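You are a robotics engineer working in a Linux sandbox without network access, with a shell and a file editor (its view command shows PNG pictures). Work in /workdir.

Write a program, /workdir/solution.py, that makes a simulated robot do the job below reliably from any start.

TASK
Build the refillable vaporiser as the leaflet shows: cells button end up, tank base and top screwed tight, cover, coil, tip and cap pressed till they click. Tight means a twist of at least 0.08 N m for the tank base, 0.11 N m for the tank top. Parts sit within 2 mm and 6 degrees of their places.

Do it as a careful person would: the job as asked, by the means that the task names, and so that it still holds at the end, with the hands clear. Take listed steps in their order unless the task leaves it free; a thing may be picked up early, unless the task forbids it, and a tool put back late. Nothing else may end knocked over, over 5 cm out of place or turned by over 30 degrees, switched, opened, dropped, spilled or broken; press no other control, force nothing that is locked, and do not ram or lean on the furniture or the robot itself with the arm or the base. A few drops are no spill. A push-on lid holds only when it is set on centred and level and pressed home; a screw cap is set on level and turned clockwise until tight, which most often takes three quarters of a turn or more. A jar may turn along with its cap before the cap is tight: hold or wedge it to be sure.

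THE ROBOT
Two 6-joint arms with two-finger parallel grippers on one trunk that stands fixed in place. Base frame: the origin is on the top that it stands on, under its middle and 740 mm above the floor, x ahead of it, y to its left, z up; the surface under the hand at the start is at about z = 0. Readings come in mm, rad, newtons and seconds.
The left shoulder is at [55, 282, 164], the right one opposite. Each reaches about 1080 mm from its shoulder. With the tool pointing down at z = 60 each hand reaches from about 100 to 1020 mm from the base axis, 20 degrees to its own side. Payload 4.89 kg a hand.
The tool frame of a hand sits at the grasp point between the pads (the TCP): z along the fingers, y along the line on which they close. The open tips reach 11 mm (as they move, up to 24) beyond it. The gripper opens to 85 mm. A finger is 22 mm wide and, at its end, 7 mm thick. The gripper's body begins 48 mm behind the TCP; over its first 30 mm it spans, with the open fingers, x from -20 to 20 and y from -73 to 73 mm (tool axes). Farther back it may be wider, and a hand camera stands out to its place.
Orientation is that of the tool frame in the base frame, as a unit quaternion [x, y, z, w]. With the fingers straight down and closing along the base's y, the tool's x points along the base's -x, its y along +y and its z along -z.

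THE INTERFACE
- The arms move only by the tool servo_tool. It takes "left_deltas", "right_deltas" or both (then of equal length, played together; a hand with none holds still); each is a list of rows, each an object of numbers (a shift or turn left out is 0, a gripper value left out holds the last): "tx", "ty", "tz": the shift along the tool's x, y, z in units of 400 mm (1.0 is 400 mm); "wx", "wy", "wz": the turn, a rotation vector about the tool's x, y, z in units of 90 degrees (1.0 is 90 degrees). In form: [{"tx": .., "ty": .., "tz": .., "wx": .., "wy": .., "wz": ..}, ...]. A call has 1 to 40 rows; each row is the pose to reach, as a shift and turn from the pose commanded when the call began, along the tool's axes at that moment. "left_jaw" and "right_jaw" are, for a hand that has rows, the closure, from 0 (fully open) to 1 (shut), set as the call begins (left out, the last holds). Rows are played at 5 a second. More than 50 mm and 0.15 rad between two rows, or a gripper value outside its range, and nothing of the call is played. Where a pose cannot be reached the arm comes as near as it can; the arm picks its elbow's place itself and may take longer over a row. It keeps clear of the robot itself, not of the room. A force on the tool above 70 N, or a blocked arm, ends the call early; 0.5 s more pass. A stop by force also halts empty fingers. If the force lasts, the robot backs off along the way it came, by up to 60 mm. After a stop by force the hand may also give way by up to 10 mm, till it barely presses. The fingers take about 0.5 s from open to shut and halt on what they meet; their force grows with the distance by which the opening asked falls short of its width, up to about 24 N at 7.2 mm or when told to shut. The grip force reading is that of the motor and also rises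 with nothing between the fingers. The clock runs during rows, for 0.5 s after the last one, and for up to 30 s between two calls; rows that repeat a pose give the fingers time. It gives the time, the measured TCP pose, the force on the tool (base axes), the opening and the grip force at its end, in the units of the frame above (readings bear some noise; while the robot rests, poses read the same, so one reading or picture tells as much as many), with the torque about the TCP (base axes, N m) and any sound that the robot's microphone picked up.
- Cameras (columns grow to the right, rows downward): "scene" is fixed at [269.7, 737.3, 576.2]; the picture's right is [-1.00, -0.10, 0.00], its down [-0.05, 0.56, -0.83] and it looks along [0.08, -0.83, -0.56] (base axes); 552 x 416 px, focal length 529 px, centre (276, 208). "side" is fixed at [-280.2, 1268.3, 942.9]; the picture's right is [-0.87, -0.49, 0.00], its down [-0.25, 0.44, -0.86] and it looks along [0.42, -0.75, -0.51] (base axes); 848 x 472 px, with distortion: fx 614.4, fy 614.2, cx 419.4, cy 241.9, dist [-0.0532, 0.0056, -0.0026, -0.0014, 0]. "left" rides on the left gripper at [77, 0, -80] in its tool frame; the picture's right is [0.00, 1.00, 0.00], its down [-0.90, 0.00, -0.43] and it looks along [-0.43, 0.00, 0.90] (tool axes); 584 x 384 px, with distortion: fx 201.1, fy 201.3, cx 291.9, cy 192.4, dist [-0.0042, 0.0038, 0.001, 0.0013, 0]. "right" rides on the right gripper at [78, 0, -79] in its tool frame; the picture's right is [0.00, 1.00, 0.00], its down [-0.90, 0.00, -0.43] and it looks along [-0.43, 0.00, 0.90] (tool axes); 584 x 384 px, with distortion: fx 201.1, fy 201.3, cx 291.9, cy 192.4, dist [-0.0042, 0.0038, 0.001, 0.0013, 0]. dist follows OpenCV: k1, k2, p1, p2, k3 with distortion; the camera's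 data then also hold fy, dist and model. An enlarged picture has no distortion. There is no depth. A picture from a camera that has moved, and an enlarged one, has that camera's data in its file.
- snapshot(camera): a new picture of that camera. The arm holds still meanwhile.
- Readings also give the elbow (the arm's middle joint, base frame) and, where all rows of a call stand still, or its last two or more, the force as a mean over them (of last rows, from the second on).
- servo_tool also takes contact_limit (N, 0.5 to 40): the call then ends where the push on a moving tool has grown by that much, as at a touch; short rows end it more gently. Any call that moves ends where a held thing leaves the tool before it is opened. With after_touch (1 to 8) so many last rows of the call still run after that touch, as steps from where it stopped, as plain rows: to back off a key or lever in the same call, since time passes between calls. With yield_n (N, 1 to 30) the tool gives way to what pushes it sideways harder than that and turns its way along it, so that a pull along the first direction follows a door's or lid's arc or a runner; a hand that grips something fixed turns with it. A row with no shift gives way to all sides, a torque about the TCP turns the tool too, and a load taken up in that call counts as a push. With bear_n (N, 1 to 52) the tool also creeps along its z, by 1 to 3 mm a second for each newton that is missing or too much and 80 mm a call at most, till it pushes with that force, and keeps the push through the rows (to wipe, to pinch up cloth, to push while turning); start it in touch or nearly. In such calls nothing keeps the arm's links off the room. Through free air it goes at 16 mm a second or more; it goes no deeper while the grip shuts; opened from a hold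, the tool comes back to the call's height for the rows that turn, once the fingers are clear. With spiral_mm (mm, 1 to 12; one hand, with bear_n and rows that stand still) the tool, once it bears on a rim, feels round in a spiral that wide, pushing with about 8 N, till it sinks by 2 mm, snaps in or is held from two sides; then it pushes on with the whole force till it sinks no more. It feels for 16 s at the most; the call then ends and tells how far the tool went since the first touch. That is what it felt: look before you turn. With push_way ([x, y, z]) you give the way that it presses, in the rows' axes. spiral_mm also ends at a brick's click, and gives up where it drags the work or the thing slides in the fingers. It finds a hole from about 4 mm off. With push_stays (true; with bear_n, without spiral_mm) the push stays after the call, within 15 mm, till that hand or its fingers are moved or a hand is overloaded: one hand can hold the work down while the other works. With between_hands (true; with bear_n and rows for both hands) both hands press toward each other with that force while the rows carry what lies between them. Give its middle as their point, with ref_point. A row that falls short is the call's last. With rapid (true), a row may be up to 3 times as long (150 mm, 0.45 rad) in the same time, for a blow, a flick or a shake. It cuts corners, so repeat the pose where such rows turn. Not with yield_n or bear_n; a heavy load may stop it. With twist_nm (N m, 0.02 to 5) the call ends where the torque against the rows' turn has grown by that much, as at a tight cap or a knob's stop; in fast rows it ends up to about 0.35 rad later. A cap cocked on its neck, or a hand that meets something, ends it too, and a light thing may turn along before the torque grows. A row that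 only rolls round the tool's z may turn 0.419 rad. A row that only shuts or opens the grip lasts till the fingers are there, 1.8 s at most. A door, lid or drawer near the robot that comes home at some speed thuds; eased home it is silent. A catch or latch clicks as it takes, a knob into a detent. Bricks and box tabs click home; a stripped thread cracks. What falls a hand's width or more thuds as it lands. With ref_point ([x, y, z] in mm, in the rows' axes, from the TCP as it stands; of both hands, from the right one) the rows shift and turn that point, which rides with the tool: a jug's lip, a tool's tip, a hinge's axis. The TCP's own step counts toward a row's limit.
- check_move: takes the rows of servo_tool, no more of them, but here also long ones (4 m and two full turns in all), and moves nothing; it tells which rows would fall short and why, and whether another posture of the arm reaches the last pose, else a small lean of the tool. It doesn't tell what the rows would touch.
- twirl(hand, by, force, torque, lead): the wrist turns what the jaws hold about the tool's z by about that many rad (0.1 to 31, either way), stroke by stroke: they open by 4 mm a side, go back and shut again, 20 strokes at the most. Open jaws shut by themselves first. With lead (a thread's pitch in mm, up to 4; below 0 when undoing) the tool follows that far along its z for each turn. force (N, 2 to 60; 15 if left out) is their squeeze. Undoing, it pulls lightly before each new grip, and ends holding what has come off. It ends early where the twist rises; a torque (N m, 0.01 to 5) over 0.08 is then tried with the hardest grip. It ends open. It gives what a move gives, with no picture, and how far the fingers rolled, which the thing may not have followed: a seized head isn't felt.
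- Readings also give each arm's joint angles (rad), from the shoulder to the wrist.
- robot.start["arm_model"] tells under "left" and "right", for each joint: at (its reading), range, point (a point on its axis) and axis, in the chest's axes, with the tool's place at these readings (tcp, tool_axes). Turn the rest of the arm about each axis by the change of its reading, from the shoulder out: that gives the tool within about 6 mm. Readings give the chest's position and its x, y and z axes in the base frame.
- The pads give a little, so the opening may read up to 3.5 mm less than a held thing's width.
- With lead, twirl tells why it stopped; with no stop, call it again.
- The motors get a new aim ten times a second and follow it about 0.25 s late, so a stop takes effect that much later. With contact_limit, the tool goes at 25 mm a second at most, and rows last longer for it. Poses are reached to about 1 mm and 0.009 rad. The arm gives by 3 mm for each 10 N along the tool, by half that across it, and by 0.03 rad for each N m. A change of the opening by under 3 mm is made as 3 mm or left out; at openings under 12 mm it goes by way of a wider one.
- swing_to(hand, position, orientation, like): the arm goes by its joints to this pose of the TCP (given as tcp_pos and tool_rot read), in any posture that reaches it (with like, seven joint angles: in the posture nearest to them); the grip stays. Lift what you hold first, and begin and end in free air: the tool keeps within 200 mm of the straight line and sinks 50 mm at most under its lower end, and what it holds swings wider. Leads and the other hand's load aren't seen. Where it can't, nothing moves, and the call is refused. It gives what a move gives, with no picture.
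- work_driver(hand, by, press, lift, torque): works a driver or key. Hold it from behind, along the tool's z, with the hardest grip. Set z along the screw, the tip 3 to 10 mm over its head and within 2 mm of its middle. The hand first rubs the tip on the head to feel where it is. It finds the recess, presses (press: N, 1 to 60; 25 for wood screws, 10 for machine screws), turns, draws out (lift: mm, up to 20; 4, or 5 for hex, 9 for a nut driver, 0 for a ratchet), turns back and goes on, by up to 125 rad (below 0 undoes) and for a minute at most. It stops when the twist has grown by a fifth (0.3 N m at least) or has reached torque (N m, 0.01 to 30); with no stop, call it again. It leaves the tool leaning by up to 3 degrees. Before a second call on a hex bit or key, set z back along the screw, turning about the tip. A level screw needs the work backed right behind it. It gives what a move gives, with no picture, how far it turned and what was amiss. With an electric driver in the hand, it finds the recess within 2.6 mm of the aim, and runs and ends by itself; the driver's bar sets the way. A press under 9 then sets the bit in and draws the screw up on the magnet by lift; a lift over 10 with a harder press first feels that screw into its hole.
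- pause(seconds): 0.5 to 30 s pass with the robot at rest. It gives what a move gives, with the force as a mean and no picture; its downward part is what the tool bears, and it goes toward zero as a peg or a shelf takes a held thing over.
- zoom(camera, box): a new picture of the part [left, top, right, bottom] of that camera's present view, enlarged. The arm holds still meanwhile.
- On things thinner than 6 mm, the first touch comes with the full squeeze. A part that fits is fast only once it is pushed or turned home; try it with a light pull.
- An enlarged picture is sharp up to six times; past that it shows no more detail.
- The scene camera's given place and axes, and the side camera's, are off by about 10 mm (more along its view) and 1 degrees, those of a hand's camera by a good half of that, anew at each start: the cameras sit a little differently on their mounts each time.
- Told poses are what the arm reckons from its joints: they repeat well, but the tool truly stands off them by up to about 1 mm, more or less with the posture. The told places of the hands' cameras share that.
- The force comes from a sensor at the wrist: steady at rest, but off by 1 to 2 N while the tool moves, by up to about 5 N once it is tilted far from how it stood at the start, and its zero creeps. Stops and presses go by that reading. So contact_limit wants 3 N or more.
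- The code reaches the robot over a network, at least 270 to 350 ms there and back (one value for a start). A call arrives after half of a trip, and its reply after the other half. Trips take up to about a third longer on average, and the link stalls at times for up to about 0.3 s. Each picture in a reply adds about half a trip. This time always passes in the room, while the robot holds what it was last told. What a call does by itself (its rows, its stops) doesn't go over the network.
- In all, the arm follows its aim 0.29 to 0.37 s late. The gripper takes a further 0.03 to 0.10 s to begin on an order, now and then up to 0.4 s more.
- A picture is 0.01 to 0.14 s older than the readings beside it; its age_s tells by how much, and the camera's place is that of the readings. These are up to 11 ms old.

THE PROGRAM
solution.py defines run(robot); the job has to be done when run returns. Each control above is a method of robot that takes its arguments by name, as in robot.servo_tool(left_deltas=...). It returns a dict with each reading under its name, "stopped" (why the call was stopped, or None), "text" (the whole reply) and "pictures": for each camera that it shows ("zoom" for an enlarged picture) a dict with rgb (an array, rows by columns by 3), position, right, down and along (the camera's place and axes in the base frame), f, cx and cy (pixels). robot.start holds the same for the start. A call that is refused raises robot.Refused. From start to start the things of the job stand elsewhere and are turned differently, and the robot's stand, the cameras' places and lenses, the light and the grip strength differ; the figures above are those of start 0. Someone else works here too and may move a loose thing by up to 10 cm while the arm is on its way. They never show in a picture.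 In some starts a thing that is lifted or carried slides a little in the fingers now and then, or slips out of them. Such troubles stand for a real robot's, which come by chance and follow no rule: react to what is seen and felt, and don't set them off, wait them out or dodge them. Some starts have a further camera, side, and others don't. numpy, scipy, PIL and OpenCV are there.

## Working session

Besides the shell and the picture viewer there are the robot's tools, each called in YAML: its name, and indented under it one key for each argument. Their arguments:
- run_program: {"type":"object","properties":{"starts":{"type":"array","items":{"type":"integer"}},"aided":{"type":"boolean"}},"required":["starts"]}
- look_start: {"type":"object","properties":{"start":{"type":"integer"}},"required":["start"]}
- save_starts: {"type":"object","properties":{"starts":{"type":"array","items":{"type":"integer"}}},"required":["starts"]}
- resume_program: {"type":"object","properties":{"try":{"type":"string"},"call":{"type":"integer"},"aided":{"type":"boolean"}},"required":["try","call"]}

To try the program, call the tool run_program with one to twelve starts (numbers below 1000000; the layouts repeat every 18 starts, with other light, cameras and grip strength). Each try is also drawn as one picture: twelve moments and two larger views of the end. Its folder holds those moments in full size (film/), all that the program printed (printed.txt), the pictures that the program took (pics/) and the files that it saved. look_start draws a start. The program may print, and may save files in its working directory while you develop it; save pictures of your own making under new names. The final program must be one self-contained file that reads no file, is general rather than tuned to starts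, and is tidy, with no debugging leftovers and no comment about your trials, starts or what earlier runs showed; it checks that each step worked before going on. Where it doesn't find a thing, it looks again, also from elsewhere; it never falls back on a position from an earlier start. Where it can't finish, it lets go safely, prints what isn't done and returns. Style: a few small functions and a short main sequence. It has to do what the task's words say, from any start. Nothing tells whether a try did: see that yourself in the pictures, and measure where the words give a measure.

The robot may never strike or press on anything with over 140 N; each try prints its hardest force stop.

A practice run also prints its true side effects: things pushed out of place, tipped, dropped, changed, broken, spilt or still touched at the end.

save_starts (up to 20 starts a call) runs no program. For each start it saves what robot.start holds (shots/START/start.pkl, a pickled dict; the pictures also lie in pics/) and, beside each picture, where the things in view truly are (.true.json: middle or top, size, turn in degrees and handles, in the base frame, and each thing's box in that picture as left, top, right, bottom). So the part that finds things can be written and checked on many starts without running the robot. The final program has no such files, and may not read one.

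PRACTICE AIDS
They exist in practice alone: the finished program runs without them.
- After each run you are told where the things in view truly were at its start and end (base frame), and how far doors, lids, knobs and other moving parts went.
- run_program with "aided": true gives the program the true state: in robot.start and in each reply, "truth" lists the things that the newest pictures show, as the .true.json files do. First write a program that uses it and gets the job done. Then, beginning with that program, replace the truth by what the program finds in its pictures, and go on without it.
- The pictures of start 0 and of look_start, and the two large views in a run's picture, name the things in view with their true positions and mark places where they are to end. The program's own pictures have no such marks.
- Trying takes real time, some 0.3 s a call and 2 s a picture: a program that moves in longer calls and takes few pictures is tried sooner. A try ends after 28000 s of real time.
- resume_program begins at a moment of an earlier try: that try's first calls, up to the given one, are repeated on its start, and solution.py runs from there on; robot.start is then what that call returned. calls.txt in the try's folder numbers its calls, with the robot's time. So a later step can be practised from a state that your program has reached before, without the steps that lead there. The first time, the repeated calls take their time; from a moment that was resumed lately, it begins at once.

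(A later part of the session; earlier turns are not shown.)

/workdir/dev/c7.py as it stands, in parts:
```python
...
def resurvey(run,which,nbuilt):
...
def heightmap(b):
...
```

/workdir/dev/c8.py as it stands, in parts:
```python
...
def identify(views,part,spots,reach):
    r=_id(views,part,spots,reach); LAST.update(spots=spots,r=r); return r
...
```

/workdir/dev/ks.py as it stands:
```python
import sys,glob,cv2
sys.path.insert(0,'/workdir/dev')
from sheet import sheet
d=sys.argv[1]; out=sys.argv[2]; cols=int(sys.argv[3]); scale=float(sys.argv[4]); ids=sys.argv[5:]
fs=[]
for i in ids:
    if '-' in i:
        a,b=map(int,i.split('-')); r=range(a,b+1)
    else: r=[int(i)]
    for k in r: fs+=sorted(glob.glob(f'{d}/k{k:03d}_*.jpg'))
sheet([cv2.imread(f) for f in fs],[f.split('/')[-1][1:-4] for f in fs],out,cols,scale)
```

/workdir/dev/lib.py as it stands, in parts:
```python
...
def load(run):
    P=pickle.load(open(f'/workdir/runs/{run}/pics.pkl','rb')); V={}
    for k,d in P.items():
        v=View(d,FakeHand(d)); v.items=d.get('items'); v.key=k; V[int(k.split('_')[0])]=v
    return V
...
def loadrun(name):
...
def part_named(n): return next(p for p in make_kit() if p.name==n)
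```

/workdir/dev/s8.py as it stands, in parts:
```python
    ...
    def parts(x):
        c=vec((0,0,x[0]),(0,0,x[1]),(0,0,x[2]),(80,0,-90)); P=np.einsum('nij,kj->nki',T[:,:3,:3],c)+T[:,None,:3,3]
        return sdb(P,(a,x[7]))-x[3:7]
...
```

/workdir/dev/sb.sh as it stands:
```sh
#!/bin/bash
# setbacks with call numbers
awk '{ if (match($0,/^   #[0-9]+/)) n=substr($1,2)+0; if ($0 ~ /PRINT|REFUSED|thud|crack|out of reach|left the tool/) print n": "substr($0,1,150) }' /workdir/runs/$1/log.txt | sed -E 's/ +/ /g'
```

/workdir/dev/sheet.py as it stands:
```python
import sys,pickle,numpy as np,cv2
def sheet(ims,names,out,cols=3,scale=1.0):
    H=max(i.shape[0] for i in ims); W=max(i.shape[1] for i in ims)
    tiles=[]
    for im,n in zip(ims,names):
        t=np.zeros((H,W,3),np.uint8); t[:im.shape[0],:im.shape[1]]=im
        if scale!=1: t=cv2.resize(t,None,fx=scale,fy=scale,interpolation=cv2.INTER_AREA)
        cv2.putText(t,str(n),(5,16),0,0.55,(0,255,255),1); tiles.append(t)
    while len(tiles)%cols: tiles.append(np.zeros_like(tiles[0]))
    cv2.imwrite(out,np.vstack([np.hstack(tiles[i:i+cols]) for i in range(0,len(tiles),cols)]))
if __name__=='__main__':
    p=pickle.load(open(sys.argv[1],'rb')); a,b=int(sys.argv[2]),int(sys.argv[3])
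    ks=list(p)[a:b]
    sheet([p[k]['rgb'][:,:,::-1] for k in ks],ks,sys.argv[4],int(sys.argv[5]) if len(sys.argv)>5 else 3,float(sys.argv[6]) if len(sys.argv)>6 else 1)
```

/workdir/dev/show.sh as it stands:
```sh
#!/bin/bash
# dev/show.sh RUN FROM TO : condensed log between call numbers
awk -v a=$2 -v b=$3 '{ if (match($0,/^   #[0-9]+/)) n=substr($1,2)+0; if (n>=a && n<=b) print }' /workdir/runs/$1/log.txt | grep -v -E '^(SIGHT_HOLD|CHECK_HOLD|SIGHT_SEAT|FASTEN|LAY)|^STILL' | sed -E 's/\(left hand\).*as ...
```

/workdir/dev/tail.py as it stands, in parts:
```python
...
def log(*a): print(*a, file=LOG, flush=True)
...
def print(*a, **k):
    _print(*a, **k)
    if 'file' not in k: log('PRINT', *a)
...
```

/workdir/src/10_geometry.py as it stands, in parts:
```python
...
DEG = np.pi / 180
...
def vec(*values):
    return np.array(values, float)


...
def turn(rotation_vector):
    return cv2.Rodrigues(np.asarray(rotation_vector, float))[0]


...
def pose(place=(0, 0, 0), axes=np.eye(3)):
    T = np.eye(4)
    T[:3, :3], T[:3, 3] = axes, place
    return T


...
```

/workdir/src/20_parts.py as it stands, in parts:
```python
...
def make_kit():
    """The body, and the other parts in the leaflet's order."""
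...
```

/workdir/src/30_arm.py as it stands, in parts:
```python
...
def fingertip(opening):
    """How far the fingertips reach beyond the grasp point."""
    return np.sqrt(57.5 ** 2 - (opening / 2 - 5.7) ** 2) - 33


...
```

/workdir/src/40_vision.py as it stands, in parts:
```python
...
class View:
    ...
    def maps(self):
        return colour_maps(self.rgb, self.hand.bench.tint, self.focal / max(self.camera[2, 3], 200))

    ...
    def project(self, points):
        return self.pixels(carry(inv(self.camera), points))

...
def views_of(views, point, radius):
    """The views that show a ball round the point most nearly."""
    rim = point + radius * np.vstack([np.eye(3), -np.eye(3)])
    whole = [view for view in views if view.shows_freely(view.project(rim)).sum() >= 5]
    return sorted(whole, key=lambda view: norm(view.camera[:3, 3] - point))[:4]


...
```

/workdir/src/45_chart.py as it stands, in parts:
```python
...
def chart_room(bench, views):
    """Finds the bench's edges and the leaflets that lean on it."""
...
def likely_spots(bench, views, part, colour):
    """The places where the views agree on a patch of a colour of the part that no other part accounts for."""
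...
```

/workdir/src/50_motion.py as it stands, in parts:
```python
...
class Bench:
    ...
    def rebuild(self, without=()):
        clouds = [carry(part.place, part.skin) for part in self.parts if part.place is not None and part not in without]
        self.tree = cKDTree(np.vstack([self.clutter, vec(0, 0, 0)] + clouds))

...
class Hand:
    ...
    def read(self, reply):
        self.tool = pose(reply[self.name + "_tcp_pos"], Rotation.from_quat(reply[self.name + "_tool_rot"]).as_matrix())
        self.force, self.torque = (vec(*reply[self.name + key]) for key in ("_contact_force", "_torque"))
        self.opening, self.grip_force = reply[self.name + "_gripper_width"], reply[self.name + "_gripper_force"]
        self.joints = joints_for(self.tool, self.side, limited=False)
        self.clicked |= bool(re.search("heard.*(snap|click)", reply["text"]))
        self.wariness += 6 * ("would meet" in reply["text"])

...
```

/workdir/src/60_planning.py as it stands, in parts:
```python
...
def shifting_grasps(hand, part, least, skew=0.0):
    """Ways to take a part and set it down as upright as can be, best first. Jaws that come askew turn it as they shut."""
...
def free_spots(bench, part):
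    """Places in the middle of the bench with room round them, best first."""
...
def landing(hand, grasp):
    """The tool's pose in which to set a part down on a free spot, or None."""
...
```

run_program:
  starts: [10,13,15,17]
  aided: true

```text
start 10: the program ran to its end; ended at 1956 s after 969 calls; force stops 0; side effects: none; picture: runs/037_start10/film.png
truly, at the start (base frame, mm): vaporiser body middle [338.0, 322.0, 38.0], turned 129.0 degrees; battery cell middle [258.0, 316.0, 33.0], turned -73.0 degrees; battery cell middle [180.0, -54.0, 33.0], turned -34.0 degrees; air ring middle [234.0, -79.0, 17.0], turned -90.0 degrees; seal ring middle [234.0, -131.0, 16.0], turned -90.0 degrees; tank tube middle [220.0, -234.0, 13.0], turned 144.0 degrees; cell cover middle [266.0, 126.0, 8.0], turned -10.0 degrees; tank base middle [178.0, -113.0, 15.0], turned 6.0 degrees; heating coil middle [129.0, 104.0, 6.0], turned 47.0 degrees; tank top middle [203.0, 66.0, 12.0], turned -27.0 degrees; drip tip middle [198.0, 137.0, 8.0], turned -26.0 degrees; dust cap middle [156.0, 13.0, 7.0], turned 139.0 degrees; leaflet middle [513.0, 90.0, 133.0], turned -84.0 degrees; dosing plunger middle [284.0, 494.0, 63.0], turned -90.0 degrees; dosing plunger middle [284.0, 450.0, 63.0], turned -90.0 degrees; dosing plunger middle [284.0, 406.0, 63.0], turned -90.0 degrees
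truly, at the end (base frame, mm): vaporiser body middle [339.0, 321.0, 38.0], turned 129.0 degrees; battery cell middle [357.0, 299.0, 39.0], turned -20.0 degrees; battery cell middle [341.0, 317.0, 39.0], turned 95.0 degrees; air ring middle [323.0, 340.0, 89.0], turned -20.0 degrees; seal ring middle [234.0, -131.0, 16.0], turned -90.0 degrees; tank tube middle [220.0, -234.0, 13.0], turned 144.0 degrees; cell cover middle [349.0, 308.0, 68.0], turned 130.0 degrees; tank base middle [323.0, 340.0, 87.0], turned 106.0 degrees; heating coil middle [320.0, 60.0, 6.0], turned -135.0 degrees; tank top middle [203.0, 66.0, 12.0], turned -27.0 degrees; drip tip middle [198.0, 137.0, 8.0], turned -26.0 degrees; dust cap middle [156.0, 13.0, 7.0], turned 139.0 degrees; leaflet middle [513.0, 90.0, 133.0], turned -84.0 degrees; dosing plunger middle [284.0, 406.0, 63.0], turned -90.0 degrees; thumb nut middle [194.0, 415.0, 9.0], turned -90.0 degrees; dosing plunger middle [284.0, 450.0, 63.0], turned -90.0 degrees
Setback: the left arm fell short: stopped in row 5 (left hand): the held thing left the tool; the commanded pose is now the measured one
Not done: coil, seal ring, tube, tank top, drip tip, dust cap

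start 13: the program ran to its end; ended at 2302 s after 1221 calls; force stops 0; side effects: none; picture: runs/037_start13/film.png
truly, at the start (base frame, mm): vaporiser body middle [146.0, 162.0, 38.0], turned -122.0 degrees; battery cell middle [324.0, 183.0, 33.0], turned -22.0 degrees; battery cell middle [230.0, 37.0, 33.0], turned 166.0 degrees; air ring middle [234.0, -129.0, 17.0], turned -90.0 degrees; seal ring middle [234.0, -181.0, 16.0], turned -90.0 degrees; tank tube middle [67.0, -92.0, 13.0], turned -34.0 degrees; cell cover middle [341.0, 278.0, 8.0], turned -141.0 degrees; tank base middle [144.0, -321.0, 15.0], turned -63.0 degrees; heating coil middle [206.0, -48.0, 6.0], turned -129.0 degrees; tank top middle [284.0, -45.0, 12.0], turned -86.0 degrees; drip tip middle [173.0, 44.0, 8.0], turned 41.0 degrees; dust cap middle [131.0, 57.0, 7.0], turned -89.0 degrees; leaflet middle [505.0, 41.0, 133.0], turned -90.0 degrees; dosing plunger middle [284.0, 356.0, 63.0], turned -90.0 degrees; dosing plunger middle [284.0, 400.0, 63.0], turned -90.0 degrees; dosing plunger middle [284.0, 444.0, 63.0], turned -90.0 degrees
truly, at the end (base frame, mm): vaporiser body middle [145.0, 162.0, 38.0], turned -119.0 degrees; battery cell middle [147.0, 166.0, 39.0], turned 9.0 degrees; battery cell middle [159.0, 187.0, 39.0], turned -164.0 degrees; air ring middle [133.0, 140.0, 89.0], turned -117.0 degrees; seal ring middle [107.0, -83.0, 14.0], turned 112.0 degrees; tank tube middle [133.0, 139.0, 106.0], turned -156.0 degrees; cell cover middle [153.0, 176.0, 68.0], turned -118.0 degrees; tank base middle [133.0, 140.0, 87.0], turned 141.0 degrees; heating coil middle [133.0, 140.0, 106.0], turned 22.0 degrees; tank top middle [284.0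, -45.0, 12.0], turned -86.0 degrees; drip tip middle [173.0, 44.0, 8.0], turned 41.0 degrees; dust cap middle [131.0, 57.0, 7.0], turned -89.0 degrees; leaflet middle [505.0, 41.0, 133.0], turned -90.0 degrees
Setback: TEST dropped the seal ring
Setback: the seal ring has slipped out
Setback: the seal ring is not home
Setback: the body is not where it was
Setback: the seal ring is not home
Setback: the seal ring is not home
Setback: TEST dropped the tube
Setback: the tube is not on its seat
Setback: the tube is not where it was seen
Setback: the tube is not where it was seen
Setback: there is no way to take the tube
Setback: the tube is not where it was seen
Setback: the tube is not where it was seen
Setback: there is no way to take the tube
Not done: tube, tank top, drip tip, dust cap

start 15: the program ran to its end; ended at 3189 s after 1791 calls; force stops 0; side effects: none; picture: runs/037_start15/film.png
truly, at the start (base frame, mm): vaporiser body middle [219.0, -21.0, 38.0], turned -122.0 degrees; battery cell middle [206.0, 216.0, 33.0], turned -77.0 degrees; battery cell middle [194.0, -168.0, 33.0], turned -82.0 degrees; air ring middle [284.0, -179.0, 17.0], turned -90.0 degrees; seal ring middle [284.0, -231.0, 16.0], turned -90.0 degrees; tank tube middle [408.0, -24.0, 13.0], turned 26.0 degrees; cell cover middle [124.0, 88.0, 8.0], turned 2.0 degrees; tank base middle [225.0, -274.0, 15.0], turned -87.0 degrees; heating coil middle [349.0, -344.0, 6.0], turned 128.0 degrees; tank top middle [291.0, -91.0, 12.0], turned 75.0 degrees; drip tip middle [392.0, -113.0, 8.0], turned 84.0 degrees; dust cap middle [354.0, -18.0, 7.0], turned 106.0 degrees; leaflet middle [573.0, -31.0, 133.0], turned -94.0 degrees; dosing plunger middle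 [334.0, 306.0, 63.0], turned -90.0 degrees; dosing plunger middle [334.0, 350.0, 63.0], turned -90.0 degrees; dosing plunger middle [334.0, 394.0, 63.0], turned -90.0 degrees
truly, at the end (base frame, mm): 
Setback: TEST dropped the seal ring
Setback: TEST dropped the tube
Setback: the tube doesn't go onto its seat
Setback: the tube doesn't go onto its seat
Setback: the tube doesn't go onto its seat
Setback: the tube doesn't go onto its seat
Setback: the tube doesn't go onto its seat
Setback: the tube doesn't go onto its seat
Setback: the tube doesn't go onto its seat
Setback: the tube doesn't go onto its seat
Setback: the tube doesn't go onto its seat
Setback: the tube doesn't go onto its seat
Not done: tube, tank top, drip tip, dust cap

start 17: the program ran to its end; ended at 3427 s after 1875 calls; force stops 0; side effects: none; picture: runs/037_start17/film.png
truly, at the start (base frame, mm): vaporiser body middle [232.0, 103.0, 38.0], turned -104.0 degrees; battery cell middle [267.0, 285.0, 33.0], turned 126.0 degrees; battery cell middle [303.0, 141.0, 33.0], turned -132.0 degrees; air ring middle [284.0, -79.0, 17.0], turned -90.0 degrees; seal ring middle [284.0, -131.0, 16.0], turned -90.0 degrees; tank tube middle [367.0, 73.0, 13.0], turned 57.0 degrees; cell cover middle [95.0, -84.0, 8.0], turned -55.0 degrees; tank base middle [403.0, -4.0, 15.0], turned 18.0 degrees; heating coil middle [181.0, -11.0, 6.0], turned -119.0 degrees; tank top middle [196.0, -90.0, 12.0], turned -118.0 degrees; drip tip middle [91.0, 57.0, 8.0], turned 142.0 degrees; dust cap middle [338.0, 20.0, 7.0], turned 99.0 degrees; leaflet middle [559.0, -3.0, 133.0], turned -91.0 degrees; dosing plunger middle [334.0, 406.0, 63.0], turned -90.0 degrees; dosing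 plunger middle [334.0, 450.0, 63.0], turned -90.0 degrees
truly, at the end (base frame, mm): vaporiser body middle [236.0, 96.0, 38.0], turned -96.0 degrees; battery cell middle [239.0, 124.0, 39.0], turned 119.0 degrees; battery cell middle [237.0, 100.0, 39.0], turned 131.0 degrees; air ring middle [233.0, 71.0, 89.0], turned -94.0 degrees; seal ring middle [236.0, 65.0, 104.0], turned -53.0 degrees; tank tube middle [441.0, 220.0, 13.0], turned -100.0 degrees; cell cover middle [238.0, 112.0, 68.0], turned 84.0 degrees; tank base middle [233.0, 70.0, 87.0], turned 72.0 degrees; heating coil middle [233.0, 70.0, 106.0], turned 82.0 degrees; tank top middle [196.0, -90.0, 12.0], turned -118.0 degrees; drip tip middle [91.0, 57.0, 8.0], turned 142.0 degrees; dust cap middle [338.0, 20.0, 7.0], turned 99.0 degrees; leaflet middle [559.0, -3.0, 133.0], turned -91.0 degrees
Setback: the cover has moved
Setback: TEST dropped the seal ring
Setback: TEST dropped the tube
Setback: the tube doesn't go onto its seat
Setback: the tube doesn't go onto its seat
Setback: the tube doesn't go onto its seat
Setback: the tube doesn't go onto its seat
Setback: the tube doesn't go onto its seat
Setback: the tube doesn't go onto its seat
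Setback: the tube doesn't go onto its seat
Setback: the tube doesn't go onto its seat
Setback: the tube doesn't go onto its seat
Setback: the tube doesn't go onto its seat
Not done: tube, tank top, drip tip, dust cap
```

```bash
cd /workdir; dev/sb.sh 037_start10; grep "identify coil" runs/037_start10/log.txt | tail -30 | cut -c1-130 | head -8; cat > /tmp/a.py <<'E'
exec(open('/workdir/dev/lib.py').read())
b,L,V,F=loadrun('037_start10'); M=pickle.load(open('/workdir/runs/037_start10/meta.pkl','rb')); p=part_named('coil'); c=vec(320,60,6)
rows=[]
ms=[m for m in M if m.get('identify')=='find_parts' and m['part']=='coil']
print(len(ms))
for m in ms[1:8:2]:
    S=[V[n] for n in m['views']]; chart_room(b,S); b.parts=[p]
    sp=likely_spots(b,S,p,'grey'); sy=likely_spots(b,S,p,'yellow')
    r=identify(S,p,[c],8)[:2]
    print(m['views'][0],'in spots',[i for i,s in enumerate(m['spots']) if norm((s-c)[:2])<20],'grey rank',[i for i,s in enumerate(sp) if norm((s-c)[:2])<15],len(sp),'yellow',[i for i,s in enumerate(sy) if norm((s-c)[:2])<15],[(round(x,2),T[2,2].round(1)) for T,x in r])
    row=[cv2.resize(cv2.getRectSubPix(v.rgb[:,:,::-1].copy(),(60,60),tuple(v.project(c).tolist())),(120,120)) for v in views_of(S,c,7)]
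    row+=[cv2.cvtColor(cv2.resize(cv2.getRectSubPix(v.maps['grey'],(60,60),tuple(v.project(c).tolist())),(120,120)),8) for v in views_of(S,c,7)]
    rows.append(np.hstack(row+[np.zeros((120,120,3),np.uint8)]*(8-len(row))))
cv2.imwrite('/tmp/v.png',np.vstack(rows[:4]))
E
python /tmp/a.py
```

```text
145: #145 t289 l30 p 271.7 132.6 162.7 F 1 -0.6 -1 Tz 0.01 w 22.8 0.2 stopped in row 5 the held thing left the tool
145: PRINT Setback: the left arm fell short: stopped in row 5 (left hand): the held thing left the tool; the commanded pose is now the measured one
969: PRINT Not done: coil, seal ring, tube, tank top, drip tip, dust cap
  identify coil 0.21 [139.3  95.3   6. ] yaw 139.3 z[-0.759, 0.652, 0.0] (vs truth@345 [0.1 0.1 0. ] tilt 90 yaw 47.0)
  identify coil 0.21 [329.2  49.7   6. ] yaw 134.9 z[-0.706, 0.709, 0.0] (vs truth@365 [-0.3  0.3  0. ] tilt 90 yaw -135.0)
  identify coil 0.21 [329.9  50.4   6. ] yaw 134.9 z[-0.706, 0.709, 0.0] (vs truth@386 [ 0.4 -0.1  0. ] tilt 90 yaw -135.0)
  identify coil 0.24 [330.1  50.4   6. ] yaw 134.9 z[-0.706, 0.709, 0.0] (vs truth@407 [-0.4 -0.   0. ] tilt 90 yaw -135.0)
  identify coil 0.23 [330.2  50.5   6. ] yaw 134.9 z[-0.706, 0.709, 0.0] (vs truth@428 [-0.3  0.1  0. ] tilt 90 yaw -135.0)
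  identify coil 0.23 [329.2  49.8   6. ] yaw 134.9 z[-0.706, 0.709, 0.0] (vs truth@449 [-0.3 -0.6  0. ] tilt 90 yaw -135.0)
  identify coil 0.22 [329.6  50.9   6. ] yaw 133.8 z[-0.692, 0.722, 0.0] (vs truth@470 [0.3 0.7 0. ] tilt 90 yaw -135.0)
  identify coil 0.23 [329.1  50.2   6. ] yaw 134.2 z[-0.697, 0.717, 0.0] (vs truth@491 [-0.3 -0.1  0. ] tilt 90 yaw -135.0)
2
149 in spots [] grey rank [] 107 yellow [] [(np.float64(0.0), np.float64(0.0)), (np.float64(0.0), np.float64(0.0))]
```

```bash
cd /workdir; dev/show.sh 037_start10 335 392 | grep -v "jaw=85\|identify\|fit k\|search" | cut -c1-150
```

```text
 #335 t727 l8 contact=4 p 322.6 340.1 116.4 F 0.6 0.4 0.2 w 26.5 0.0 stopped in row 8 changed by as much as was asked
 #336 t730 l8 bear=7 p 322.7 340.3 116.2 F -1.2 0 5.3 w 26.5 0.2 
 #337 t732 l2 p 322.8 340.2 116.4 F 0.2 0.3 0.1 w 26.5 0.1 
 #338 t733 l4 p 322.4 340.1 151.1 F 0.7 0.3 -0.9 w 26.5 0.0 
 #339 t736 l5 jaw=45 p 245.1 370.8 242.7 F 1.2 -0.6 -1.1 w 45.2 0.0 
 grasp building=False pitch -0>0 w 27.0 at [129.1 104.1 26. ] yaw -129
INSPECT coil
 #341 t748 l40 jaw=45 p 132 65.1 164.3 F 1.1 0.1 -0.1 w 45.2 0.0 
 #342 t750 l6 jaw=45 p 76.1 39.8 146.4 F 0.8 0.6 0.1 w 45.2 0.1 
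 #344 t753 l6 jaw=45 p 140.4 120.7 120 F 0.5 0 0.1 w 45.2 0.2 
 measure k[91, 92] coil 90:0.78 90:0.78 90:0.28 90:0.28 0:0.24 [139.4 95.2 6. ] yaw 139.4 z[-0.76, 0.65, 0.0] (vs truth@345 [ 0.2 -0.1 0. ] tilt 90 ya
 #346 check_move every row is in reach
 grasp building=False pitch 0>0 w 27.0 at [129.2 103.9 26. ] yaw -131
TAKE
 #347 t757 l4 jaw=39 p 129.1 103.9 49.6 F 0.8 0.6 0.2 w 39.2 0.0 
 #349 t760 l5 contact=5 p 129 103.8 25.5 F 0.2 0.3 -0.1 w 39.2 0.1 
 #352 t764 l2 jaw=18 p 129 103.7 25.7 F 0.3 0.3 -0.2 w 26.7 36.4 
 #353 t765 l4 p 129 104 49.1 F 0.2 -0.4 -1.9 w 26.7 36.4 
PUT_DOWN
 #354 t769 l12 p 319.4 59.7 55.8 F 0.2 -0.5 -0.3 w 26.7 36.1 
 slide 0.3
 #356 t772 l7 contact=4 p 320.3 60.1 32.6 F 0.8 0.6 -0.4 w 26.7 36.0 
 #357 t775 l15 contact=3 p 319.9 59.9 25.7 F 0.3 0 -0.2 w 26.7 36.0 stopped in row 10 changed by as much as was asked
 #358 t777 l2 jaw=39 p 319.8 60 25.7 F 0.2 -0.3 -0.3 w 38.8 0.0 
 #359 t779 l4 p 319.8 60.3 49 F 0.7 0.5 -1.1 w 38.8 0.1 
 #360 t782 l11 jaw=45 p 274 273.3 241.6 F 0.8 0.3 -1.3 w 44.8 0.1 
 grasp building=False pitch -0>0 w 27.0 at [320. 60. 26.] yaw -135
INSPECT coil
 #362 t790 l11 jaw=45 p 261 2.7 146.4 F -0.1 0.4 -0.2 w 44.8 0.1 
 #364 t793 l6 jaw=45 p 333.2 75.2 120 F 0.1 -0.1 -0.1 w 44.8 0.1 
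 measure k[101, 102] coil 90:0.47 90:0.52 0:0.24 90:0.29 90:0.30 [329.4 49.7 6. ] yaw 135.1 z[-0.709, 0.706, 0.0] (vs truth@365 [-0.1 0.2 0. ] tilt 90
 #366 check_move every row is in reach
 #367 check_move every row is in reach
 grasp building=False pitch 0>0 w 27.0 at [319.9 59.2 26. ] yaw -135
TAKE
 #368 t800 l5 jaw=39 p 320.4 59.4 49.9 F 0.9 0.8 0 w 38.8 0.0 
 #370 t803 l5 contact=5 p 319.7 58.9 26 F 0.3 0 -0.3 w 38.8 0.1 
 #373 t806 l2 jaw=18 p 319.7 58.9 26.1 F 0.7 0 -0.3 w 26.7 29.7 
 #374 t808 l4 p 319.8 58.7 49.6 F 0.8 0 -0.9 w 26.7 29.9 
PUT_DOWN
 #375 t809 l2 p 319.9 60.3 55.8 F 0.9 -0.3 -1.5 w 26.7 30.1 
 slide 0.2
 #377 t813 l7 contact=4 p 320.2 60 33.3 F 1 -0.1 0.2 w 26.7 30.0 
 #378 t816 l15 contact=3 p 319.9 60 25.9 F 1.3 -0.6 0.4 w 26.7 29.4 stopped in row 10 changed by as much as was asked
 #379 t817 l2 jaw=39 p 319.9 60 25.8 F 1.2 -0.9 0 w 38.8 0.1 
 #380 t819 l4 p 320.1 59.9 49.6 F 1 0.1 -0.5 w 38.8 0.0 
 #381 t823 l11 jaw=45 p 274.8 274.7 241.1 F 0.8 -0.1 -0.3 w 44.8 0.1 
 grasp building=False pitch -0>0 w 27.0 at [320.1 60.3 26. ] yaw -135
INSPECT coil
 #383 t830 l11 jaw=45 p 260.4 2.7 146.5 F 1 0.2 -0.1 w 44.8 0.1 
 #385 t834 l6 jaw=45 p 333.5 75.5 119.7 F 0.1 -0.5 1 w 44.8 0.1 
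 measure k[111, 112] coil 90:0.67 90:0.66 0:0.22 90:0.30 90:0.27 [329.8 50.4 6. ] yaw 135.0 z[-0.707, 0.707, 0.0] (vs truth@386 [ 0.3 -0.1 0. ] tilt 9
 #387 check_move every row is in reach
 #388 check_move every row is in reach
 grasp building=False pitch 0>0 w 27.0 at [320.3 59.9 26. ] yaw -135
TAKE
 #389 t840 l4 jaw=39 p 320.2 60.1 49.6 F 0.7 0.3 -0.2 w 38.8 0.2 
 #391 t843 l5 contact=5 p 320.1 60 26.1 F -0.2 -0.3 0.1 w 38.8 0.2 
```

```bash
cd /workdir; cat > /tmp/a.py <<'E'
__name__='x'
exec(open('/workdir/dev/c7.py').read())
b,L,V,views=resurvey('037_start10',1,5)
p=b.parts[1]; print(p.name, b.front_edge,b.back_wall,b.right_wall,b.board_edge.min())
cv2.imwrite('/tmp/v.png',heightmap(b)[100:560])
p.place=pose((329.4,49.7,6),turn(135*DEG*Z)@turn(90*DEG*Y)); b.rebuild([p])
for g in shifting_grasps(L,p,4)[:6]:
    T=landing(L,g); print(round(np.degrees(np.arcsin(-g.tool[2,0]))),round(g.pitch/DEG),g.width,round(g.gain,2),g.tool[:3,3],None if T is None else T[:3,3])
print(free_spots(b,p)[:8])
E
python /tmp/a.py
```

```text
coil -112.0 636.0 -536.0 301.0
20 -70 12.0 1.57 [315.32  63.78  26.54] None
0 0 27.0 0.0 [319.85  59.25  25.97] [320.    40.    25.97]
0 0 27.0 0.0 [319.85  59.25  25.97] [320.    40.    25.97]
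0 0 12.0 0.0 [319.85  59.25  26.5 ] [320.   40.   26.5]
-20 -20 27.0 0.0 [316.53  55.93  27.67] [323.32  36.68  27.67]
-20 -20 27.0 0.0 [323.17  62.57  27.67] [323.32  36.68  27.67]
[[ 320.   40.    0.]
 [ 420. -160.    0.]
 [ 140. -140.    0.]
 [ 140. -180.    0.]
 [ 440. -160.    0.]
 [ 420. -180.    0.]
 [ 460. -160.    0.]
 [ 440. -180.    0.]]
```

View /tmp/v.png

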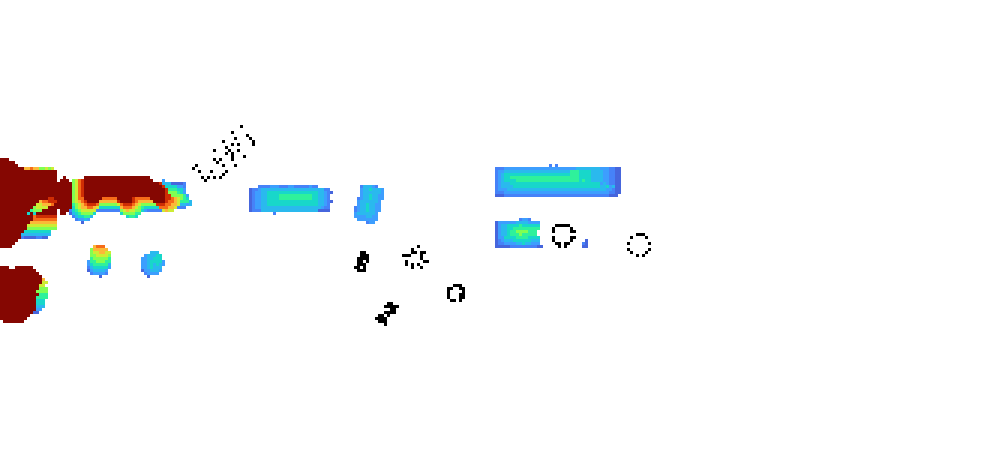

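```bash
cd /workdir; cat > dev/tamps.py <<'E'
exec(open('/workdir/dev/lib.py').read())
kit={p.name:p for p in make_kit()}; out={}
for f in sorted(g for a in sys.argv[1:] for g in glob.glob(f'/workdir/runs/{a}*/log.txt')):
    cur=None; last=None
    for l in open(f):
        if l.startswith('TAMP'): cur=kit[l[10:].split(' cpu')[0]]; bear=False
        elif cur and l.startswith('   #'):
            if 'bear=' in l: bear=True
            elif bear:
                z=float(l.split(' p ')[1].split()[2]); out.setdefault(cur.name,[]).append(round(z-(cur.seat[2]+cur.height+fingertip(cur.tamp)),1)); bear=False
        elif l[0].isupper(): cur=None
for k,v in out.items(): print(k,*v)
E
python dev/tamps.py 025 026 033 037; n=$(dev/sb.sh 037_start17 | grep "dropped the tube" | cut -d: -f1); ls runs/037_start17/k*sight_seat* | awk -F_ -v n=$n '{m=$NF+0; if (m>n-40 && m<n) print}'; dev/sb.sh 037_start13 | head -9
```

```text
first cell -0.2 -1.1 -0.4 -0.9 -1.3 -0.8 -0.9 -0.3 -0.7 0.3 -0.9 -0.4 -0.4 0.3 -1.1 -0.7
second cell -0.5 -1.3 -0.2 -0.9 -1.1 -0.8 -1.0 -0.2 -0.9 -0.5 -0.9 0.5 -0.0 -0.6 -1.0 -0.6
cover 0.7 -0.4 1.1 0.4 0.3 -0.1 0.4 -0.1 0.5 -0.0 0.6 0.3 0.2 -0.0 0.1
air ring -0.2 -1.3 -0.4 -0.9 -1.1 -0.4 -0.8 0.6 -1.1 -0.2 -0.6 -0.8 -0.9 -0.2
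coil 0.2 -0.8 0.1 -0.5 0.2 -0.5 -0.6 0.3 -0.3 -0.3 -0.1
seal ring 0.5 1.0 5.2 2.5 0.0 5.0 6.0 6.0 5.0 6.2 6.1 2.8 0.5 0.2 0.0 5.7 6.8 5.3 4.7 6.8 5.5 6.3 5.8 2.1 -1.4 -1.7 3.0 -1.2
tube 1.3 0.3 0.5 0.4 0.6
drip tip 0.1 -1.0 -0.0 -0.7 0.1
dust cap -0.0 -1.0 -0.1 -0.6 0.2
runs/037_start17/k116_sight_seat_body_438.jpg
runs/037_start17/k117_sight_seat_body_438.jpg
runs/037_start17/k118_sight_seat_body_453.jpg
runs/037_start17/k119_sight_seat_body_453.jpg
334: #334 t671 l3 jaw=40.8 p 198.3 -61.3 157 F 0 -0.2 0 Tz 0.0 w 41.1 0.1 heard: thud
334: PRINT Setback: TEST dropped the seal ring
389: #389 t774 l4 p 201.9 -116.7 42.2 F -0.8 -0.1 0.4 Tz 0.03 w 12.8 0.1 stopped in row 4 the held thing left the tool
389: PRINT Setback: the seal ring has slipped out
469: PRINT Setback: the seal ring is not home
471: PRINT Setback: the body is not where it was
532: PRINT Setback: the seal ring is not home
554: PRINT Setback: the seal ring is not home
605: #605 t1166 l7 jaw=45 p 101 66.1 255.3 F -0.2 0.5 -0.2 Tz 0.0 w 44.9 0.0 heard: thud
```

```bash
cd /workdir; ls runs/037_start13/k*sight_seat* | awk -F_ '{m=$NF+0; if (m>440 && m<600) print}' | xargs -n1 basename | tr '\n' ' '; dev/show.sh 037_start13 385 389 | grep -v "fit k"; dev/show.sh 037_start13 440 452 | grep -v "fit k\|identify"; python dev/ks.py runs/037_start17 /tmp/v1.png 2 .6 117 119; python dev/ks.py runs/037_start13 /tmp/v2.png 4 .5 $(ls runs/037_start13/k*sight_seat* | awk -F_ '{m=$NF+0; if (m>440 && m<600) print}' | xargs -n1 basename | cut -c2-4 | awk 'NR%2==0' | head -4); python -c "
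import cv2,numpy as np
a,b=cv2.imread('/tmp/v1.png'),cv2.imread('/tmp/v2.png'); w=max(a.shape[1],b.shape[1])
cv2.imwrite('/tmp/v.png',np.vstack([np.pad(x,((0,0),(0,w-x.shape[1]),(0,0))) for x in (a,b)]))"
```

```text
k129_sight_seat_body_450.jpg k130_sight_seat_body_450.jpg k131_sight_seat_body_472.jpg k132_sight_seat_body_472.jpg k135_sight_seat_body_513.jpg k136_sight_seat_body_513.jpg k137_sight_seat_body_535.jpg k138_sight_seat_body_535.jpg k141_sight_seat_body_596.jpg k142_sight_seat_body_596.jpg  #385 t768 l5 contact=5 p 204.2 -108.4 23 F 0.8 0.7 0.1 w 40.7 0.0 
 search still_there seal ring 0.33 off [-0.6 -0.1 0.3] n 386
 #388 t772 l2 jaw=14.3 p 206.4 -99.6 24.5 F 7 30.7 9.3 Tz 0.34 w 17.6 17.1 
 #389 t774 l4 p 201.9 -116.7 42.2 F -0.8 -0.1 0.4 w 12.8 0.1 stopped in row 4 the held thing left the tool
PRINT Setback: the seal ring has slipped out
RECOVER body
 #440 t872 l5 contact=5 p 203.3 -113.1 23.1 F 0.4 0.1 0.4 w 41.1 0.1 
 search still_there seal ring 0.33 off [-0.6 -0.3 0.3] n 441
 #443 t874 l2 jaw=14.3 p 203.3 -113.1 24.1 F 0.4 0 2.1 w 15.2 3.7 
 #444 t876 l3 p 203.5 -112.8 44 F -0.1 0.1 -0.2 w 15.2 3.3 
 #445 t881 l17 p 133.9 140 156.4 F -0.1 -0.2 0.7 w 15.2 3.1 
 slide 0.0
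 #447 t884 l5 p 133.2 139.7 142.8 F 0.2 -0.2 0.2 w 15.2 2.9 
 #448 t885 l2 jaw=40.8 p 133.2 139.6 142.8 F 0.3 -0.7 0.3 w 41.1 0.1 
 #449 t888 l7 jaw=45 p 100.1 65.5 255.5 F -0.2 0.9 -0.3 w 45.1 0.0 
 search sight_seat body 0.71 off [1. 0.3 0. ] n 450
 #451 t891 l7 jaw=40.8 p 134 140.7 137.8 F 0 0.4 0.2 w 41.1 0.1 
TAMP body seal ring
 #452 t893 l2 p 134.1 140.3 132.7 F -0.2 -0.5 0.7 w 41.1 0.0 
```

View /tmp/v.png

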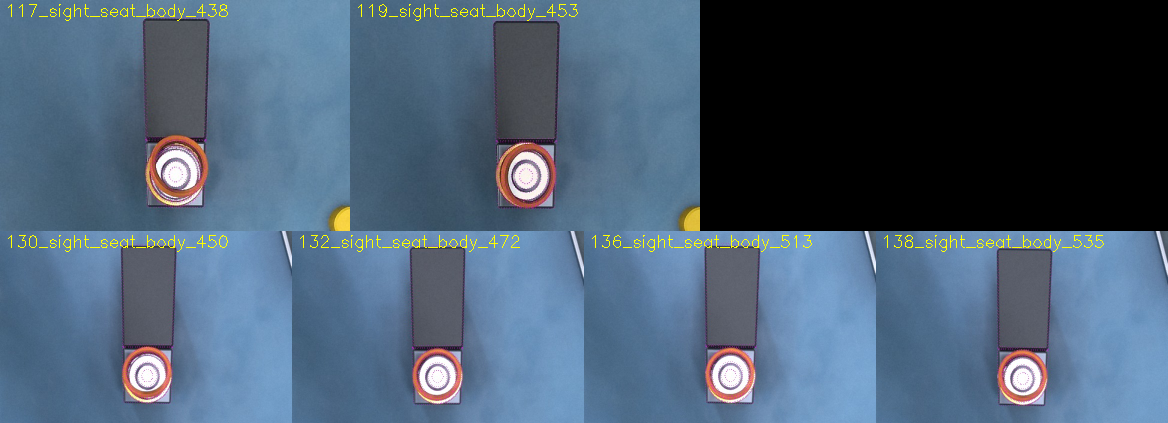

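```bash
cd /workdir; for r in 025_start0 025_start1 025_start11 026_start4 026_start5 026_start6; do echo == $r; awk '/^SLIP_IN seal/{c=7} c>0 && /^   #/{print; c--}' runs/$r/log.txt | sed -E 's/ +/ /g; s/ Tz [-0-9.]+//; s/stopped in row [0-9]+//' | cut -c1-100 | head -6; done
```

```text
== 025_start0
 #337 t653 l2 p 379.7 133.3 155.2 F -1 -0.1 0.5 w 28.8 3.2 
 #338 t658 l19 contact=4 p 379.9 133 116.5 F -0.2 0.5 1.4 w 28.8 23.0  changed by as much as was ask
 #339 t659 l2 jaw=40.8 p 379.8 133 116.5 F -0.6 0.2 0 w 40.3 0.0 
 #340 t660 l3 p 378.8 133 132.3 F -0.9 -0.1 0.8 w 40.3 0.1 
 #341 t662 l2 jaw=25.5 p 378.8 133 132.2 F -0.6 -0.1 0.6 w 25.6 0.2 
 #342 t663 l2 p 379.9 133 130 F -0.5 -0.1 0.8 w 25.6 0.0 
== 025_start1
 #382 t754 l2 p 385.3 117.3 157.2 F 1.1 -1.5 0.6 w 28.4 4.1 
 #383 t758 l18 contact=4 p 384.3 117.9 120.8 F -0.5 -0.6 -0.7 w 28.4 4.1  changed by as much as was 
 #384 t760 l8 bear=6 p 384 117.9 116.4 F -0.9 -1.1 2.3 w 28.4 4.3 
 #385 t762 l2 p 383.9 118 116.1 F 0.7 -1.1 0 w 28.4 4.1 
 #386 t763 l2 jaw=40.8 p 384.8 118.3 116.3 F 1.2 -0.1 -0.2 w 41.2 0.1 
 #387 t765 l3 p 384.7 118.3 133.1 F 0.2 -0.8 -0.8 w 41.2 0.0 
== 025_start11
 #594 t1201 l2 p 162.1 48.9 157.8 F 1 0.5 0.2 w 28.5 5.3 
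 #595 t1205 l19 contact=4 p 161.4 49.3 121.1 F 1.2 0.6 0.3 w 28.5 5.0  changed by as much as was ask
 #596 t1208 l8 bear=6 p 161.5 49 118.3 F 0.3 1.2 4.3 w 28.5 5.1 
 #597 t1209 l2 p 161.7 49 119.1 F 1 0.1 -0.2 w 28.5 4.5 
 #598 t1211 l2 jaw=40.8 p 161.7 49 119.2 F 0.8 0.1 -0.4 w 41.2 0.0 
 #599 t1212 l2 p 161.6 48.9 132.5 F 0.6 0.4 -0.8 w 41.2 0.1 
== 026_start4
 #312 t622 l2 p 344.8 45 156.2 F 0.2 0.1 0.1 w 28.9 3.6 
 #313 t627 l19 contact=4 p 344.3 45 115.9 F -0.5 0.3 0.7 w 28.5 36.0  changed by as much as was aske
 #314 t628 l2 jaw=40.8 p 344.3 45 115.9 F -0.1 0.2 0.1 w 41.1 0.0 
 #315 t630 l3 p 344 45 132.5 F 0.1 -0.1 -0.3 w 41.1 0.2 
 #316 t632 l2 jaw=25.5 p 344 45 132.5 F 0 0.1 -0.3 w 25.9 0.1 
 #317 t633 l2 p 344.1 45.4 130.2 F 0.1 0.2 0.3 w 25.9 0.1 
== 026_start5
 #332 t650 l2 p 142.3 209 156.6 F -0.2 0.3 -0.1 w 28.4 2.0 hardest press of base, trunk or arm so fa
 #333 t654 l19 contact=4 p 142 209.3 120.3 F 0.1 0.2 -0.5 w 28.4 2.2 hardest press of base, trunk or
 #334 t657 l8 bear=6 p 142.1 209.3 116.3 F -1.2 0.9 5.5 w 28.0 2.0 hardest press of base, trunk or a
 #335 t658 l2 p 142.1 209.4 116.4 F 0.1 -0.1 0.4 w 28.0 1.9 hardest press of base, trunk or arm so f
 #336 t660 l2 jaw=40.8 p 142.1 209.4 116.4 F -0.1 -0.1 -0.3 w 41.2 0.1 hardest press of base, trunk 
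 #337 t661 l3 p 141.9 209.6 132.9 F 0.7 0.1 -0.6 w 41.2 0.1 hardest press of base, trunk or arm so f
== 026_start6
 #322 t620 l2 p 469.9 -196.2 157.6 F -0.1 -0.2 -0.3 w 28.5 2.8 
 #323 t624 l19 contact=4 p 470.1 -195.5 116.7 F 0 -0.2 -0.1 w 28.5 3.6  changed by as much as was as
 #324 t626 l2 jaw=40.8 p 470.1 -195.5 116.9 F -0.3 -0.1 -0.2 w 41.2 0.0 
 #325 t627 l3 p 468.9 -196.6 132.6 F 0 -0.3 -0.4 w 41.2 0.1 
 #326 t629 l2 jaw=25.5 p 469 -196.6 132.5 F 0.1 0 -0.5 w 25.1 0.1 
 #327 t630 l2 p 470.1 -197.4 131.1 F -0.2 -0.4 -0.1 w 25.1 0.1 
```

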